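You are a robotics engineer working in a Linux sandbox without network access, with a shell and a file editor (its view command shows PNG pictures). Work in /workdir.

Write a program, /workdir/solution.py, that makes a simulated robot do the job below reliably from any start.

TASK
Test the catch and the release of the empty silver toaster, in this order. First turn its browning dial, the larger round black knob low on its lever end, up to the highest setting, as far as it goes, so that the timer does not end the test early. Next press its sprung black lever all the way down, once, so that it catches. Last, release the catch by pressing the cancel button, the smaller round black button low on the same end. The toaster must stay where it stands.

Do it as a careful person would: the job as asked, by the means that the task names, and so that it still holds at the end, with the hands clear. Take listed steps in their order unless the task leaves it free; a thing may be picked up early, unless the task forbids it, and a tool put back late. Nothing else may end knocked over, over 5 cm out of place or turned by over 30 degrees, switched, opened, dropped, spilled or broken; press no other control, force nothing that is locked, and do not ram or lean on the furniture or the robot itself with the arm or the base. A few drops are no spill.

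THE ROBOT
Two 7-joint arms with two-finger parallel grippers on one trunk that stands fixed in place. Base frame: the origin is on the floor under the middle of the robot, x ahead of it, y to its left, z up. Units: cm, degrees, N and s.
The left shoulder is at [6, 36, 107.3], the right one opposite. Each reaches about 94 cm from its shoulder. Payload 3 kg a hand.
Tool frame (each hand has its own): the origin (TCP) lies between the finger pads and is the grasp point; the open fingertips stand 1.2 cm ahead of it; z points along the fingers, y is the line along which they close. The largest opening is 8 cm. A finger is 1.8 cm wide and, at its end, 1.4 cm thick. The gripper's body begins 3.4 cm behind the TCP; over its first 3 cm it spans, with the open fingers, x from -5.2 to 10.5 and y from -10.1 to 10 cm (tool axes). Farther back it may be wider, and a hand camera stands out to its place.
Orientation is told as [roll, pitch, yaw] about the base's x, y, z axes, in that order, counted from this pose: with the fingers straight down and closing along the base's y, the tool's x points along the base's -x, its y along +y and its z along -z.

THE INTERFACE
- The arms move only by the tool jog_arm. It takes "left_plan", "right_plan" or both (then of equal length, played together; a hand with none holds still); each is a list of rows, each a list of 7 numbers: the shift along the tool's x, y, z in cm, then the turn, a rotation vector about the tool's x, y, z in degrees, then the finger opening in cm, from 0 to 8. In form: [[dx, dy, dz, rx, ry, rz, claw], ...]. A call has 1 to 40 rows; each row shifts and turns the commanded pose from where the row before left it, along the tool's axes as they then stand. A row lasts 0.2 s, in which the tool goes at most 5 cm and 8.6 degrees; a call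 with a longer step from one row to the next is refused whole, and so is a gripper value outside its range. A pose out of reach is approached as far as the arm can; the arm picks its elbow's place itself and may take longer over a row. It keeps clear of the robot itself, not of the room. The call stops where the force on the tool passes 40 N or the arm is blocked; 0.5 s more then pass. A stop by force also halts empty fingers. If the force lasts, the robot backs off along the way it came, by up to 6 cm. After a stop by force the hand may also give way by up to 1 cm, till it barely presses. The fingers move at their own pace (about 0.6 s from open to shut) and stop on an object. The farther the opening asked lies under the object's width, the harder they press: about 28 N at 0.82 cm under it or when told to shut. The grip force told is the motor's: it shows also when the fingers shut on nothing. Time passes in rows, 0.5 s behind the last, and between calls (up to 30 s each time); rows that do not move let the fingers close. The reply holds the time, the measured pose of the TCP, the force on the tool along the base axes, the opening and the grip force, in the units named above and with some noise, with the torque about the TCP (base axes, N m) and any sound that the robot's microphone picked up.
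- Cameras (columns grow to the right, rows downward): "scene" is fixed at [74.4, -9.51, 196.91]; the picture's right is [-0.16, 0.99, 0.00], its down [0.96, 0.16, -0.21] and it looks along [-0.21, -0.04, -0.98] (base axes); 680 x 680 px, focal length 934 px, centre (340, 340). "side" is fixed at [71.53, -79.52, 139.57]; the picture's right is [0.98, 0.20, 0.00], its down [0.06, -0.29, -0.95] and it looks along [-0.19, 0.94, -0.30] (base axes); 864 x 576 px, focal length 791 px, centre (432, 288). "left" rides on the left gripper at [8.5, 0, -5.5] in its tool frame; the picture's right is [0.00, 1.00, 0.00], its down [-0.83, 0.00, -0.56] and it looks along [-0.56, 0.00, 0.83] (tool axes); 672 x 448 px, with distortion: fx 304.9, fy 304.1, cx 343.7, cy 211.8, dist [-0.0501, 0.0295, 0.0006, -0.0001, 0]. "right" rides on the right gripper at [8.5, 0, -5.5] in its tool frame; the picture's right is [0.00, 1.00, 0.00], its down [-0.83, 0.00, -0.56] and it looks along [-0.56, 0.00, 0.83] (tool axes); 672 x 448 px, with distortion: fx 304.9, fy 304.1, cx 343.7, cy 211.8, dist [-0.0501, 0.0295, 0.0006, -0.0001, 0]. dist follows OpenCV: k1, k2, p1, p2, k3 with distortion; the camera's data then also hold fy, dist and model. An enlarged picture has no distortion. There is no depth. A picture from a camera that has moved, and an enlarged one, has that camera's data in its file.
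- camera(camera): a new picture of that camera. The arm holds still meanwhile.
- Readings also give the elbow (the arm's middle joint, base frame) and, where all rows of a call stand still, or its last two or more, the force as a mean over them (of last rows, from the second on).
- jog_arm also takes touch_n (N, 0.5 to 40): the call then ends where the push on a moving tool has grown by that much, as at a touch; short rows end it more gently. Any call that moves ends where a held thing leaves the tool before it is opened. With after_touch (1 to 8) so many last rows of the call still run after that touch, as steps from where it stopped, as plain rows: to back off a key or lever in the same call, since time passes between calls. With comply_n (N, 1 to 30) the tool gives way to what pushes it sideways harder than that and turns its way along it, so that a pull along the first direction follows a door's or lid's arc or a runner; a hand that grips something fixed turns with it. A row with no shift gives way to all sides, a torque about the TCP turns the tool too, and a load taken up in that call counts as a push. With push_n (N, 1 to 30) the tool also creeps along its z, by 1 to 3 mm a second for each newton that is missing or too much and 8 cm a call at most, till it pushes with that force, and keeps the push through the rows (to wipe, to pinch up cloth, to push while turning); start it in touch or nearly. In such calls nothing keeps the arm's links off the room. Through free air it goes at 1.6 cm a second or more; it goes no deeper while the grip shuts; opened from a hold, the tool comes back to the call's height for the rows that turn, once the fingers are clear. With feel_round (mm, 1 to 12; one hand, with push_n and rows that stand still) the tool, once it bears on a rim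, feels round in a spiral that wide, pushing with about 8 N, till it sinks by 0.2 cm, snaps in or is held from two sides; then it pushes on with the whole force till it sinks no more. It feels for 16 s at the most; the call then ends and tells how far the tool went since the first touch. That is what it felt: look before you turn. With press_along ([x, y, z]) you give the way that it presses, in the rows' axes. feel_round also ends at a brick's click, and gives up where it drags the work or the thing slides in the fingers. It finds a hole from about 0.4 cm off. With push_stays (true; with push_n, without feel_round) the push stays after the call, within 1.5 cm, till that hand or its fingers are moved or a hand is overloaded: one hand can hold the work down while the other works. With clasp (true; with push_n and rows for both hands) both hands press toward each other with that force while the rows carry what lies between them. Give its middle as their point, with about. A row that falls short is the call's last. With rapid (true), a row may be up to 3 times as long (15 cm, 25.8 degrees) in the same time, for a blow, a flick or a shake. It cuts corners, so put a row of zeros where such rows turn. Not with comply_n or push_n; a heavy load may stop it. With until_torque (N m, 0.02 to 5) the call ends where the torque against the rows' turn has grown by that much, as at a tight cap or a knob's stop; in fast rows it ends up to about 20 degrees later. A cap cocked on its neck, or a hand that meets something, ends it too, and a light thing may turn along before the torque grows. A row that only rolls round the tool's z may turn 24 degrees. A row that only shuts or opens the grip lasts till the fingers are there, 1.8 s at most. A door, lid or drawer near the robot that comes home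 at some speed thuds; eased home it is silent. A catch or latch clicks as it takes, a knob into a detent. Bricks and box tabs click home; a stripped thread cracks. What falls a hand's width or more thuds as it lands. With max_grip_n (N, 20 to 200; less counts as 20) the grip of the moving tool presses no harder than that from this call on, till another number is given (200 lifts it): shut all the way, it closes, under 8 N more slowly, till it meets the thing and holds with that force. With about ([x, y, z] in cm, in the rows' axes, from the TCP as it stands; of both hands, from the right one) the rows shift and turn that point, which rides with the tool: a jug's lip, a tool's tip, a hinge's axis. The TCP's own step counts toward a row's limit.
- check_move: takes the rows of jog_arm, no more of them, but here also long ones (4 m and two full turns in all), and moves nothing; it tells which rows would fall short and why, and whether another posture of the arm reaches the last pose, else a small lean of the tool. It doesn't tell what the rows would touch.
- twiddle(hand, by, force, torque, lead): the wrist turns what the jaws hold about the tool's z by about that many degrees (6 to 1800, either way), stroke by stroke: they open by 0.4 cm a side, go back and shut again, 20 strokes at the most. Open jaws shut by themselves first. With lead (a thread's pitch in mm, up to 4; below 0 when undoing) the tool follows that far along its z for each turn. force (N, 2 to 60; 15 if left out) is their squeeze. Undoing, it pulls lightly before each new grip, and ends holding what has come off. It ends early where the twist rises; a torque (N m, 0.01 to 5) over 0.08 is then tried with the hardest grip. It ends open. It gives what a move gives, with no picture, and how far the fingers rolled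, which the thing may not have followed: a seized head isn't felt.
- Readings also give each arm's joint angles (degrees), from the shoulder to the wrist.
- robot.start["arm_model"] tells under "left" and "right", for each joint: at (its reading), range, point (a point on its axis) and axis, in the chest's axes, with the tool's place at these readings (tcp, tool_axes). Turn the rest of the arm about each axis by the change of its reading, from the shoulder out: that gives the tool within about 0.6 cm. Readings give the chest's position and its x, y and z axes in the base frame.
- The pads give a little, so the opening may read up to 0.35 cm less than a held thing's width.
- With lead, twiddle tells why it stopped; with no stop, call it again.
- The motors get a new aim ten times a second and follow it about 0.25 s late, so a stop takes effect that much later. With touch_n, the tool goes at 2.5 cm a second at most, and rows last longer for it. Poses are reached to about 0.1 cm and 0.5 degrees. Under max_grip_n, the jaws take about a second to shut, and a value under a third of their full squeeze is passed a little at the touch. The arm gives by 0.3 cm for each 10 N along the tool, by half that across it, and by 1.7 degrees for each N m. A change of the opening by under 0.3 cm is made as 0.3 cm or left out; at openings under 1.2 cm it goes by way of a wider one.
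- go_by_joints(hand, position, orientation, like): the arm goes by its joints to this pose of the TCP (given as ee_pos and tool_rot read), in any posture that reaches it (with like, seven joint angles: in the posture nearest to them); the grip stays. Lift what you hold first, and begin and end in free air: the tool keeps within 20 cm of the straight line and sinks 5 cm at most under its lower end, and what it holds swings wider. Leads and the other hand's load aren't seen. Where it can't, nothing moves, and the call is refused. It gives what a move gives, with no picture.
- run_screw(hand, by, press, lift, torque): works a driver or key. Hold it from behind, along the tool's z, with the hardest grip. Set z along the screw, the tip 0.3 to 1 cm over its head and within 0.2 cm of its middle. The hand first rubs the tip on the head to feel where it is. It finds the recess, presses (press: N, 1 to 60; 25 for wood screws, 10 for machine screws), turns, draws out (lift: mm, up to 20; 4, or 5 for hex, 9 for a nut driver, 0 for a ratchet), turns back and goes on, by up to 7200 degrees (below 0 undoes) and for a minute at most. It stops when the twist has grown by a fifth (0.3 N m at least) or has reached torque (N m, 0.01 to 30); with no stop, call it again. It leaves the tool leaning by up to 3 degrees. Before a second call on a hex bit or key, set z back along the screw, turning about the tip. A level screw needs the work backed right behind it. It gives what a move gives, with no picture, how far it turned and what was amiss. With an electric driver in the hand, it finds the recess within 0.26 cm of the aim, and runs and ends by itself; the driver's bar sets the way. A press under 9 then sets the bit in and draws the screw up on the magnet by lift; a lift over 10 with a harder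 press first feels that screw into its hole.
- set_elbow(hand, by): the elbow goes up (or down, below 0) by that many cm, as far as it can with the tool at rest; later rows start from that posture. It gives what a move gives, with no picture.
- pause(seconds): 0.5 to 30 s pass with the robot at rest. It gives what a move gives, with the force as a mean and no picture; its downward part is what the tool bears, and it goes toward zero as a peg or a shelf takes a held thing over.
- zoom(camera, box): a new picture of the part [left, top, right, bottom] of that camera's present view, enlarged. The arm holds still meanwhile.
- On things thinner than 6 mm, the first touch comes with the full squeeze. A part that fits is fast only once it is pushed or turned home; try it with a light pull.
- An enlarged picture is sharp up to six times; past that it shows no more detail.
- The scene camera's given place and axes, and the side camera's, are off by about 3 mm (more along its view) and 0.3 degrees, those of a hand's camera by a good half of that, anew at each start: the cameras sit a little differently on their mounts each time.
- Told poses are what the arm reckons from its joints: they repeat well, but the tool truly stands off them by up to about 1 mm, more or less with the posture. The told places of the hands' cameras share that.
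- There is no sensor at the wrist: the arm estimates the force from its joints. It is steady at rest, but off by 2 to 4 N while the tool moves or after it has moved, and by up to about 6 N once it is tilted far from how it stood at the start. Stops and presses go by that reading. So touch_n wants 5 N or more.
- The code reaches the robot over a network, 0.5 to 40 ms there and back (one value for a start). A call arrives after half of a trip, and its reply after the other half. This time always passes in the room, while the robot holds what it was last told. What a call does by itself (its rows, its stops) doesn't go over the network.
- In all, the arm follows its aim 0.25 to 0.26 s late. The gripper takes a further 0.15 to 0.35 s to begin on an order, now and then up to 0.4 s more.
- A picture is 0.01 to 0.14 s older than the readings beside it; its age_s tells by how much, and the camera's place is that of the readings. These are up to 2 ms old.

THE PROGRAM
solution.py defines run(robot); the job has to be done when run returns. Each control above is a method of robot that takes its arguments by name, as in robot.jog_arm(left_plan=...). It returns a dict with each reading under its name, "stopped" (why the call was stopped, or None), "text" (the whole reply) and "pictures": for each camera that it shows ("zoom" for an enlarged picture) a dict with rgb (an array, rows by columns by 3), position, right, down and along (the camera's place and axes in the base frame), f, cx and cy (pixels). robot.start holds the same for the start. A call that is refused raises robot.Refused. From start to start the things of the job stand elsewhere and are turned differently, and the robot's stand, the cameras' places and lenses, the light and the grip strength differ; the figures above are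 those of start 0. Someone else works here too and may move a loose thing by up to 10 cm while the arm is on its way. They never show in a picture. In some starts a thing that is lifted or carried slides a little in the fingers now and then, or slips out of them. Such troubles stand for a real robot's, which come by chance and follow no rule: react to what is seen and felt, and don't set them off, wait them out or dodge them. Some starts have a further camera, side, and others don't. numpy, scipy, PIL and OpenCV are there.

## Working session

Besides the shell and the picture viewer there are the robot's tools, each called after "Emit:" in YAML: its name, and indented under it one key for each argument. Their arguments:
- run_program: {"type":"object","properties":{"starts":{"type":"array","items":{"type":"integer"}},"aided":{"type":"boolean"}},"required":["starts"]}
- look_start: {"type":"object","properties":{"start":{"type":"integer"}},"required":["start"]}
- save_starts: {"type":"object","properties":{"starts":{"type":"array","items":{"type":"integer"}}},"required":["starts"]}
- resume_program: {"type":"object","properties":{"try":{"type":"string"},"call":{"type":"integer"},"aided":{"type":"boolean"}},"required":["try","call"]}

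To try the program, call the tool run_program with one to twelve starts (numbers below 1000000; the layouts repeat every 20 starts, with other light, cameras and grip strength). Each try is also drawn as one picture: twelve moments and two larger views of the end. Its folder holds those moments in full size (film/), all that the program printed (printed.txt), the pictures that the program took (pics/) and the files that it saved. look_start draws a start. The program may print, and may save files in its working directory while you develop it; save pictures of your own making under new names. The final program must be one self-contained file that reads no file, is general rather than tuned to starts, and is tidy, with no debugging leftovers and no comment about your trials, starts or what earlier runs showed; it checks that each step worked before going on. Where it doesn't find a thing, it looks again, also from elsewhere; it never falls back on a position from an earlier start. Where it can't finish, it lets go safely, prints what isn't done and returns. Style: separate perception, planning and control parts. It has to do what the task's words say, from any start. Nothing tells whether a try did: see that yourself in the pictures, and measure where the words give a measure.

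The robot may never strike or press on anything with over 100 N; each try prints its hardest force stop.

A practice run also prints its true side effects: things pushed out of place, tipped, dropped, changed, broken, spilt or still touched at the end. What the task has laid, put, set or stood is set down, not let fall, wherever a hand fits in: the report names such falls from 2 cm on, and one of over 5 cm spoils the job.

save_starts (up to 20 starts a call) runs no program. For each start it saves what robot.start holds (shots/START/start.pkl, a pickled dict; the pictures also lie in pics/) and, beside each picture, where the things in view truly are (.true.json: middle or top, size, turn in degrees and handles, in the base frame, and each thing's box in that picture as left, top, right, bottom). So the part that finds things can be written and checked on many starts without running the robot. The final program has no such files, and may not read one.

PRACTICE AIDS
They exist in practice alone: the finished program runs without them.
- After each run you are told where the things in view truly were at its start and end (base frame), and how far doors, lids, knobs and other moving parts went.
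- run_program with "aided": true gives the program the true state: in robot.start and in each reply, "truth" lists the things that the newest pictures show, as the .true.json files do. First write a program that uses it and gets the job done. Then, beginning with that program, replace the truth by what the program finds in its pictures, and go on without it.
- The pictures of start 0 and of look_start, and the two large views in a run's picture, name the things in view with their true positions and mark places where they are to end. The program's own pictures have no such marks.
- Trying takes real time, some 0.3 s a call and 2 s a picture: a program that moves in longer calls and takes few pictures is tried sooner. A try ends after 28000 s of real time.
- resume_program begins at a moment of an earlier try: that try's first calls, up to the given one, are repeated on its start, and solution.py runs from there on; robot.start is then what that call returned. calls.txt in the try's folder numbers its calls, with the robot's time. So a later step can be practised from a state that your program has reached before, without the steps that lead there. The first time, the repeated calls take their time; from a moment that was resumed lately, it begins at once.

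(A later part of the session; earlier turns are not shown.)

Emit:
run_program:
  starts: [120,241,362,483,504,625,746,867,988,1009]

```text
start 120: the program ran to its end; ended at 114 s after 81 calls; force stops 0; side effects: none; picture: runs/013_start120/film.png
truly, at the start (base frame, cm): toaster browning dial middle [76.2, -8.0, 94.8], turned to 100.0 degrees (shut 0.0, open 250.0); toaster lever middle [87.1, -5.0, 103.6], slid to -0.0 (shut 0.0, open 7.6); toaster cancel button middle [76.5, -2.0, 94.8], slid to -0.0 (shut 0.0, open 0.2); kitchen scale tare button middle [82.1, -43.5, 92.9], slid to -0.0 (shut 0.0, open 0.2); kitchen scale middle [90.7, -38.0, 91.9], turned -90.0 degrees
truly, at the end (base frame, cm): toaster browning dial middle [76.2, -8.0, 94.8], turned to 250.0 degrees (shut 0.0, open 250.0); toaster lever middle [87.1, -5.0, 103.6], slid to -0.0 (shut 0.0, open 7.6); toaster cancel button middle [76.5, -2.0, 94.8], slid to -0.0 (shut 0.0, open 0.2); toaster middle [90.2, -5.0, 100.5], turned -90.0 degrees
truly, parts that move: toaster browning dial turns from 0 (shut) to 250 (open) degrees: 100 at the start, 100 to 250 on the way, 250 at the end; toaster lever slides from 0 (shut) to 76 (open) mm: -0 at the start, -0 to 76 on the way, -0 at the end; toaster cancel button slides from 0 (shut) to 2 (open) mm: -0 at the start, -0 to 2 on the way, -0 at the end; kitchen scale tare button slides from 0 (shut) to 2 (open) mm: -0 at the start, -0 to -0 on the way, -0 at the end; kettle switch turns from 0 (shut) to 14 (open) degrees: 0 at the start, 0 to 0 on the way, 0 at the end; kettle lid turns from 0 (shut) to 82 (open) degrees: -0 at the start, -0 to -0 on the way, -0 at the end; top side unit drawer slides from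 0 (shut) to 475 (open) mm: 0 at the start, 0 to 0 on the way, 0 at the end; second side unit drawer slides from 0 (shut) to 475 (open) mm: 0 at the start, 0 to 0 on the way, 0 at the end
Toaster at (76.73, -5.02, 94.69), turned by -0.1 degrees.
Dial turned from 99 to 136 degrees.
Dial turned from 136 to 172 degrees.
Dial turned from 172 to 201 degrees.
Dial turned from 201 to 236 degrees.
Dial turned from 236 to 252 degrees.
The lever stays 7.5 cm down by itself.
The lever is up again.
Done: the lever caught, and the cancel button released it.

start 241: the program ran to its end; ended at 119 s after 82 calls; force stops 0; side effects: none; picture: runs/013_start241/film.png
truly, at the start (base frame, cm): toaster browning dial middle [76.2, -3.0, 94.8], turned to 100.0 degrees (shut 0.0, open 250.0); toaster lever middle [87.1, 0.0, 103.6], slid to -0.0 (shut 0.0, open 7.6); toaster cancel button middle [76.5, 3.0, 94.8], slid to -0.0 (shut 0.0, open 0.2); kitchen scale tare button middle [60.9, -38.5, 92.9], slid to -0.0 (shut 0.0, open 0.2); kitchen scale middle [69.5, -33.0, 91.9], turned -90.0 degrees
truly, at the end (base frame, cm): toaster browning dial middle [76.1, -3.0, 94.8], turned to 249.9 degrees (shut 0.0, open 250.0); toaster lever middle [87.1, 0.0, 103.6], slid to -0.0 (shut 0.0, open 7.6); toaster cancel button middle [76.5, 3.0, 94.8], slid to -0.0 (shut 0.0, open 0.2); toaster middle [90.2, 0.0, 100.5], turned -90.0 degrees; kitchen scale middle [69.5, -33.0, 91.9], turned -90.0 degrees; kitchen scale tare button middle [60.9, -38.5, 92.9], slid to -0.0 (shut 0.0, open 0.2)
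truly, parts that move: toaster browning dial turns from 0 (shut) to 250 (open) degrees: 100 at the start, 100 to 250 on the way, 249.9 at the end; toaster lever slides from 0 (shut) to 76 (open) mm: -0 at the start, -0 to 76 on the way, -0 at the end; toaster cancel button slides from 0 (shut) to 2 (open) mm: -0 at the start, -0 to 2 on the way, -0 at the end; kitchen scale tare button slides from 0 (shut) to 2 (open) mm: -0 at the start, -0 to -0 on the way, -0 at the end; kettle switch turns from 0 (shut) to 14 (open) degrees: 0 at the start, 0 to 0 on the way, 0 at the end; kettle lid turns from 0 (shut) to 82 (open) degrees: -0 at the start, -0 to -0 on the way, -0 at the end; top side unit drawer slides from 0 (shut) to 475 (open) mm: 0 at the start, 0 to 0 on the way, 0 at the end; second side unit drawer slides from 0 (shut) to 475 (open) mm: 0 at the start, 0 to 0 on the way, 0 at the end
Toaster at (76.72, 0.06, 94.80), turned by 0.1 degrees.
Dial turned from 99 to 135 degrees.
Dial turned from 135 to 171 degrees.
Dial turned from 171 to 201 degrees.
Dial turned from 201 to 235 degrees.
Dial turned from 235 to 251 degrees.
The lever stays 7.5 cm down by itself.
The lever is up again.
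Done: the lever caught, and the cancel button released it.

start 362: the program ran to its end; ended at 114 s after 81 calls; force stops 0; side effects: none; picture: runs/013_start362/film.png
truly, at the start (base frame, cm): toaster browning dial middle [71.2, -8.0, 94.8], turned to 100.0 degrees (shut 0.0, open 250.0); toaster lever middle [82.1, -5.0, 103.6], slid to -0.0 (shut 0.0, open 7.6); toaster cancel button middle [71.5, -2.0, 94.8], slid to -0.0 (shut 0.0, open 0.2); kitchen scale tare button middle [66.4, -51.2, 92.9], slid to -0.0 (shut 0.0, open 0.2); kitchen scale middle [75.0, -45.7, 91.9], turned -90.0 degrees; toaster middle [85.2, -5.0, 100.5], turned -90.0 degrees; kettle lid middle [82.1, 29.5, 112.5], turned to -0.0 degrees (shut 0.0, open 82.0)
truly, at the end (base frame, cm): toaster browning dial middle [71.1, -8.0, 94.8], turned to 250.0 degrees (shut 0.0, open 250.0); toaster lever middle [82.1, -5.0, 103.6], slid to -0.0 (shut 0.0, open 7.6); toaster cancel button middle [71.5, -2.0, 94.8], slid to -0.0 (shut 0.0, open 0.2); toaster middle [85.2, -5.0, 100.5], turned -90.0 degrees; kettle lid middle [82.1, 29.5, 112.5], turned to -0.0 degrees (shut 0.0, open 82.0); kettle switch middle [72.3, 24.3, 94.8], turned to 0.0 degrees (shut 0.0, open 14.0)
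truly, parts that move: toaster browning dial turns from 0 (shut) to 250 (open) degrees: 100 at the start, 100 to 250 on the way, 250 at the end; toaster lever slides from 0 (shut) to 76 (open) mm: -0 at the start, -0 to 76 on the way, -0 at the end; toaster cancel button slides from 0 (shut) to 2 (open) mm: -0 at the start, -0 to 2 on the way, -0 at the end; kitchen scale tare button slides from 0 (shut) to 2 (open) mm: -0 at the start, -0 to -0 on the way, -0 at the end; kettle lid turns from 0 (shut) to 82 (open) degrees: -0 at the start, -0 to -0 on the way, -0 at the end; kettle switch turns from 0 (shut) to 14 (open) degrees: 0 at the start, 0 to 0 on the way, 0 at the end; top side unit drawer slides from 0 (shut) to 475 (open) mm: 0 at the start, 0 to 0 on the way, 0 at the end; second side unit drawer slides from 0 (shut) to 475 (open) mm: 0 at the start, 0 to 0 on the way, 0 at the end
Toaster at (71.84, -5.00, 94.68), turned by -0.0 degrees.
Dial turned from 100 to 135 degrees.
Dial turned from 135 to 171 degrees.
Dial turned from 171 to 200 degrees.
Dial turned from 200 to 236 degrees.
Dial turned from 236 to 251 degrees.
The lever stays 7.5 cm down by itself.
The lever is up again.
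Done: the lever caught, and the cancel button released it.

start 483: the program ran to its end; ended at 115 s after 81 calls; force stops 0; side effects: none; picture: runs/013_start483/film.png
truly, at the start (base frame, cm): toaster browning dial middle [76.2, -8.0, 94.8], turned to 100.0 degrees (shut 0.0, open 250.0); toaster lever middle [87.1, -5.0, 103.6], slid to -0.0 (shut 0.0, open 7.6); toaster cancel button middle [76.5, -2.0, 94.8], slid to -0.0 (shut 0.0, open 0.2); kettle lid middle [87.1, 29.5, 112.5], turned to -0.0 degrees (shut 0.0, open 82.0); kettle switch middle [77.3, 24.3, 94.8], turned to 0.0 degrees (shut 0.0, open 14.0); kettle middle [87.0, 26.7, 102.4], turned -90.0 degrees; kitchen scale tare button middle [64.1, -43.5, 92.9], slid to -0.0 (shut 0.0, open 0.2); kettle base middle [87.0, 29.8, 92.1], turned -90.0 degrees; kitchen scale middle [72.7, -38.0, 91.9], turned -90.0 degrees
truly, at the end (base frame, cm): toaster browning dial middle [76.1, -8.0, 94.8], turned to 249.9 degrees (shut 0.0, open 250.0); toaster lever middle [87.1, -5.0, 103.6], slid to -0.0 (shut 0.0, open 7.6); toaster cancel button middle [76.5, -2.0, 94.8], slid to -0.0 (shut 0.0, open 0.2); toaster middle [90.2, -5.0, 100.5], turned -90.0 degrees
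truly, parts that move: toaster browning dial turns from 0 (shut) to 250 (open) degrees: 100 at the start, 100 to 250 on the way, 249.9 at the end; toaster lever slides from 0 (shut) to 76 (open) mm: -0 at the start, -0 to 76 on the way, -0 at the end; toaster cancel button slides from 0 (shut) to 2 (open) mm: -0 at the start, -0 to 2 on the way, -0 at the end; kettle lid turns from 0 (shut) to 82 (open) degrees: -0 at the start, -0 to -0 on the way, -0 at the end; kettle switch turns from 0 (shut) to 14 (open) degrees: 0 at the start, 0 to 0 on the way, 0 at the end; kitchen scale tare button slides from 0 (shut) to 2 (open) mm: -0 at the start, -0 to -0 on the way, -0 at the end; top side unit drawer slides from 0 (shut) to 475 (open) mm: 0 at the start, 0 to 0 on the way, 0 at the end; second side unit drawer slides from 0 (shut) to 475 (open) mm: 0 at the start, 0 to 0 on the way, 0 at the end
Toaster at (76.81, -5.05, 94.70), turned by -0.3 degrees.
Dial turned from 99 to 135 degrees.
Dial turned from 135 to 171 degrees.
Dial turned from 171 to 201 degrees.
Dial turned from 201 to 236 degrees.
Dial turned from 236 to 252 degrees.
The lever stays 7.5 cm down by itself.
The lever is up again.
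Done: the lever caught, and the cancel button released it.

start 504: the program ran to its end; ended at 118 s after 82 calls; force stops 0; side effects: none; picture: runs/013_start504/film.png
truly, at the start (base frame, cm): toaster browning dial middle [81.2, -3.0, 94.8], turned to 100.0 degrees (shut 0.0, open 250.0); toaster lever middle [92.1, 0.0, 103.6], slid to -0.0 (shut 0.0, open 7.6); toaster cancel button middle [81.5, 3.0, 94.8], slid to -0.0 (shut 0.0, open 0.2); kettle lid middle [92.1, 34.5, 112.5], turned to -0.0 degrees (shut 0.0, open 82.0)
truly, at the end (base frame, cm): toaster browning dial middle [81.1, -3.0, 94.8], turned to 250.0 degrees (shut 0.0, open 250.0); toaster lever middle [92.1, 0.0, 103.6], slid to -0.0 (shut 0.0, open 7.6); toaster cancel button middle [81.5, 3.0, 94.8], slid to -0.0 (shut 0.0, open 0.2); kitchen scale tare button middle [76.4, -30.1, 92.9], slid to -0.0 (shut 0.0, open 0.2)
truly, parts that move: toaster browning dial turns from 0 (shut) to 250 (open) degrees: 100 at the start, 100 to 250 on the way, 250 at the end; toaster lever slides from 0 (shut) to 76 (open) mm: -0 at the start, -0 to 76 on the way, -0 at the end; toaster cancel button slides from 0 (shut) to 2 (open) mm: -0 at the start, -0 to 2 on the way, -0 at the end; kettle lid turns from 0 (shut) to 82 (open) degrees: -0 at the start, -0 to -0 on the way, -0 at the end; kitchen scale tare button slides from 0 (shut) to 2 (open) mm: -0 at the start, -0 to -0 on the way, -0 at the end; kettle switch turns from 0 (shut) to 14 (open) degrees: 0 at the start, 0 to 0 on the way, 0 at the end; top side unit drawer slides from 0 (shut) to 475 (open) mm: 0 at the start, 0 to 0 on the way, 0 at the end; second side unit drawer slides from 0 (shut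) to 475 (open) mm: 0 at the start, 0 to 0 on the way, 0 at the end
Toaster at (81.81, -0.00, 94.77), turned by -0.1 degrees.
Dial turned from 99 to 136 degrees.
Dial turned from 136 to 172 degrees.
Dial turned from 172 to 200 degrees.
Dial turned from 200 to 235 degrees.
Dial turned from 235 to 251 degrees.
The lever stays 7.5 cm down by itself.
The lever is up again.
Done: the lever caught, and the cancel button released it.

start 625: the program ran to its end; ended at 115 s after 81 calls; force stops 0; side effects: none; picture: runs/013_start625/film.png
truly, at the start (base frame, cm): toaster browning dial middle [76.2, 2.0, 94.8], turned to 100.0 degrees (shut 0.0, open 250.0); toaster lever middle [87.1, 5.0, 103.6], slid to -0.0 (shut 0.0, open 7.6); toaster cancel button middle [76.5, 8.0, 94.8], slid to -0.0 (shut 0.0, open 0.2)
truly, at the end (base frame, cm): toaster browning dial middle [76.2, 2.0, 94.8], turned to 250.0 degrees (shut 0.0, open 250.0); toaster lever middle [87.1, 5.0, 103.6], slid to -0.0 (shut 0.0, open 7.6); toaster cancel button middle [76.5, 8.0, 94.8], slid to -0.0 (shut 0.0, open 0.2); kitchen scale tare button middle [65.0, -33.5, 92.9], slid to -0.0 (shut 0.0, open 0.2); kitchen scale middle [73.6, -28.0, 91.9], turned -90.0 degrees; toaster middle [90.2, 5.0, 100.5], turned -90.0 degrees
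truly, parts that move: toaster browning dial turns from 0 (shut) to 250 (open) degrees: 100 at the start, 100 to 250 on the way, 250 at the end; toaster lever slides from 0 (shut) to 76 (open) mm: -0 at the start, -0 to 76 on the way, -0 at the end; toaster cancel button slides from 0 (shut) to 2 (open) mm: -0 at the start, -0 to 2 on the way, -0 at the end; kitchen scale tare button slides from 0 (shut) to 2 (open) mm: -0 at the start, -0 to -0 on the way, -0 at the end; kettle switch turns from 0 (shut) to 14 (open) degrees: 0 at the start, 0 to 0 on the way, 0 at the end; kettle lid turns from 0 (shut) to 82 (open) degrees: -0 at the start, -0 to -0 on the way, -0 at the end; top side unit drawer slides from 0 (shut) to 475 (open) mm: 0 at the start, 0 to 0 on the way, 0 at the end; second side unit drawer slides from 0 (shut) to 475 (open) mm: 0 at the start, 0 to 0 on the way, 0 at the end
Toaster at (76.69, 5.11, 94.82), turned by 0.0 degrees.
Dial turned from 99 to 136 degrees.
Dial turned from 136 to 172 degrees.
Dial turned from 172 to 200 degrees.
Dial turned from 200 to 234 degrees.
Dial turned from 234 to 250 degrees.
The lever stays 7.5 cm down by itself.
The lever is up again.
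Done: the lever caught, and the cancel button released it.

start 746: the program ran to its end; ended at 115 s after 82 calls; force stops 0; side effects: none; picture: runs/013_start746/film.png
truly, at the start (base frame, cm): toaster browning dial middle [76.2, -3.0, 94.8], turned to 100.0 degrees (shut 0.0, open 250.0); toaster lever middle [87.1, 0.0, 103.6], slid to -0.0 (shut 0.0, open 7.6); toaster cancel button middle [76.5, 3.0, 94.8], slid to -0.0 (shut 0.0, open 0.2); kettle lid middle [87.0, 34.5, 112.5], turned to -0.0 degrees (shut 0.0, open 82.0)
truly, at the end (base frame, cm): toaster browning dial middle [76.1, -3.0, 94.8], turned to 250.0 degrees (shut 0.0, open 250.0); toaster lever middle [87.1, 0.0, 103.6], slid to -0.0 (shut 0.0, open 7.6); toaster cancel button middle [76.5, 3.0, 94.8], slid to -0.0 (shut 0.0, open 0.2); toaster middle [90.2, 0.0, 100.5], turned -90.0 degrees
truly, parts that move: toaster browning dial turns from 0 (shut) to 250 (open) degrees: 100 at the start, 100 to 250 on the way, 250 at the end; toaster lever slides from 0 (shut) to 76 (open) mm: -0 at the start, -0 to 76 on the way, -0 at the end; toaster cancel button slides from 0 (shut) to 2 (open) mm: -0 at the start, -0 to 2 on the way, -0 at the end; kettle lid turns from 0 (shut) to 82 (open) degrees: -0 at the start, -0 to -0 on the way, -0 at the end; kettle switch turns from 0 (shut) to 14 (open) degrees: 0 at the start, 0 to 0 on the way, 0 at the end; top side unit drawer slides from 0 (shut) to 475 (open) mm: 0 at the start, 0 to 0 on the way, 0 at the end; kitchen scale tare button slides from 0 (shut) to 2 (open) mm: -0 at the start, -0 to -0 on the way, -0 at the end; second side unit drawer slides from 0 (shut) to 475 (open) mm: 0 at the start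, 0 to 0 on the way, 0 at the end
Toaster at (76.79, 0.02, 94.73), turned by 0.0 degrees.
Dial turned from 100 to 134 degrees.
Dial turned from 134 to 170 degrees.
Dial turned from 170 to 200 degrees.
Dial turned from 200 to 235 degrees.
Dial turned from 235 to 251 degrees.
The lever stays 7.5 cm down by itself.
The lever is up again.
Done: the lever caught, and the cancel button released it.

start 867: the program ran to its end; ended at 117 s after 82 calls; force stops 0; side effects: none; picture: runs/013_start867/film.png
truly, at the start (base frame, cm): toaster browning dial middle [76.2, 2.0, 94.8], turned to 100.0 degrees (shut 0.0, open 250.0); toaster lever middle [87.1, 5.0, 103.6], slid to -0.0 (shut 0.0, open 7.6); toaster cancel button middle [76.5, 8.0, 94.8], slid to -0.0 (shut 0.0, open 0.2); kettle lid middle [87.1, 39.5, 112.5], turned to -0.0 degrees (shut 0.0, open 82.0)
truly, at the end (base frame, cm): toaster browning dial middle [76.1, 2.0, 94.8], turned to 250.0 degrees (shut 0.0, open 250.0); toaster lever middle [87.1, 5.0, 103.6], slid to -0.0 (shut 0.0, open 7.6); toaster cancel button middle [76.5, 8.0, 94.8], slid to -0.0 (shut 0.0, open 0.2); toaster middle [90.2, 5.0, 100.5], turned -90.0 degrees
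truly, parts that move: toaster browning dial turns from 0 (shut) to 250 (open) degrees: 100 at the start, 100 to 250 on the way, 250 at the end; toaster lever slides from 0 (shut) to 76 (open) mm: -0 at the start, -0 to 76 on the way, -0 at the end; toaster cancel button slides from 0 (shut) to 2 (open) mm: -0 at the start, -0 to 2 on the way, -0 at the end; kettle lid turns from 0 (shut) to 82 (open) degrees: -0 at the start, -0 to -0 on the way, -0 at the end; kettle switch turns from 0 (shut) to 14 (open) degrees: 0 at the start, 0 to 0 on the way, 0 at the end; top side unit drawer slides from 0 (shut) to 475 (open) mm: 0 at the start, 0 to 0 on the way, 0 at the end; kitchen scale tare button slides from 0 (shut) to 2 (open) mm: -0 at the start, -0 to -0 on the way, -0 at the end; second side unit drawer slides from 0 (shut) to 475 (open) mm: 0 at the start, 0 to 0 on the way, 0 at the end
Toaster at (76.78, 5.00, 94.77), turned by -0.1 degrees.
Dial turned from 97 to 134 degrees.
Dial turned from 134 to 169 degrees.
Dial turned from 169 to 200 degrees.
Dial turned from 200 to 235 degrees.
Dial turned from 235 to 253 degrees.
The lever stays 7.5 cm down by itself.
The lever is up again.
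Done: the lever caught, and the cancel button released it.

start 988: the program ran to its end; ended at 120 s after 81 calls; force stops 0; side effects: none; picture: runs/013_start988/film.png
truly, at the start (base frame, cm): toaster browning dial middle [81.2, -3.0, 94.8], turned to 100.0 degrees (shut 0.0, open 250.0); toaster lever middle [92.1, 0.0, 103.6], slid to -0.0 (shut 0.0, open 7.6); toaster cancel button middle [81.5, 3.0, 94.8], slid to -0.0 (shut 0.0, open 0.2)
truly, at the end (base frame, cm): toaster browning dial middle [81.1, -3.0, 94.8], turned to 250.0 degrees (shut 0.0, open 250.0); toaster lever middle [92.1, 0.0, 103.6], slid to -0.0 (shut 0.0, open 7.6); toaster cancel button middle [81.5, 3.0, 94.8], slid to -0.0 (shut 0.0, open 0.2); kitchen scale tare button middle [76.4, -31.2, 92.9], slid to -0.0 (shut 0.0, open 0.2)
truly, parts that move: toaster browning dial turns from 0 (shut) to 250 (open) degrees: 100 at the start, 100 to 250 on the way, 250 at the end; toaster lever slides from 0 (shut) to 76 (open) mm: -0 at the start, -0 to 76 on the way, -0 at the end; toaster cancel button slides from 0 (shut) to 2 (open) mm: -0 at the start, -0 to 2 on the way, -0 at the end; kitchen scale tare button slides from 0 (shut) to 2 (open) mm: -0 at the start, -0 to -0 on the way, -0 at the end; kettle switch turns from 0 (shut) to 14 (open) degrees: 0 at the start, 0 to 0 on the way, 0 at the end; kettle lid turns from 0 (shut) to 82 (open) degrees: -0 at the start, -0 to -0 on the way, -0 at the end; top side unit drawer slides from 0 (shut) to 475 (open) mm: 0 at the start, 0 to 0 on the way, 0 at the end; second side unit drawer slides from 0 (shut) to 475 (open) mm: 0 at the start, 0 to 0 on the way, 0 at the end
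Toaster at (81.81, -0.00, 94.76), turned by 0.1 degrees.
Dial turned from 99 to 135 degrees.
Dial turned from 135 to 170 degrees.
Dial turned from 170 to 200 degrees.
Dial turned from 200 to 236 degrees.
Dial turned from 236 to 251 degrees.
The lever stays 7.5 cm down by itself.
The lever is up again.
Done: the lever caught, and the cancel button released it.

start 1009: the program ran to its end; ended at 115 s after 82 calls; force stops 0; side effects: none; picture: runs/013_start1009/film.png
truly, at the start (base frame, cm): toaster browning dial middle [71.2, -3.0, 94.8], turned to 100.0 degrees (shut 0.0, open 250.0); toaster lever middle [82.1, 0.0, 103.6], slid to -0.0 (shut 0.0, open 7.6); toaster cancel button middle [71.5, 3.0, 94.8], slid to -0.0 (shut 0.0, open 0.2)
truly, at the end (base frame, cm): toaster browning dial middle [71.2, -3.0, 94.8], turned to 250.0 degrees (shut 0.0, open 250.0); toaster lever middle [82.1, 0.0, 103.6], slid to -0.0 (shut 0.0, open 7.6); toaster cancel button middle [71.5, 3.0, 94.8], slid to -0.0 (shut 0.0, open 0.2); toaster middle [85.2, 0.0, 100.5], turned -90.0 degrees; kettle lid middle [82.0, 34.5, 112.5], turned to -0.0 degrees (shut 0.0, open 82.0)
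truly, parts that move: toaster browning dial turns from 0 (shut) to 250 (open) degrees: 100 at the start, 100 to 250 on the way, 250 at the end; toaster lever slides from 0 (shut) to 76 (open) mm: -0 at the start, -0 to 76 on the way, -0 at the end; toaster cancel button slides from 0 (shut) to 2 (open) mm: -0 at the start, -0 to 2 on the way, -0 at the end; kettle lid turns from 0 (shut) to 82 (open) degrees: -0 at the start, -0 to -0 on the way, -0 at the end; kettle switch turns from 0 (shut) to 14 (open) degrees: 0 at the start, 0 to 0 on the way, 0 at the end; top side unit drawer slides from 0 (shut) to 475 (open) mm: 0 at the start, 0 to 0 on the way, 0 at the end; kitchen scale tare button slides from 0 (shut) to 2 (open) mm: -0 at the start, -0 to -0 on the way, -0 at the end; second side unit drawer slides from 0 (shut) to 475 (open) mm: 0 at the start, 0 to 0 on the way, 0 at the end
Toaster at (71.81, -0.01, 94.78), turned by 0.1 degrees.
Dial turned from 99 to 136 degrees.
Dial turned from 136 to 173 degrees.
Dial turned from 173 to 200 degrees.
Dial turned from 200 to 235 degrees.
Dial turned from 235 to 251 degrees.
The lever stays 7.5 cm down by itself.
The lever is up again.
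Done: the lever caught, and the cancel button released it.
```

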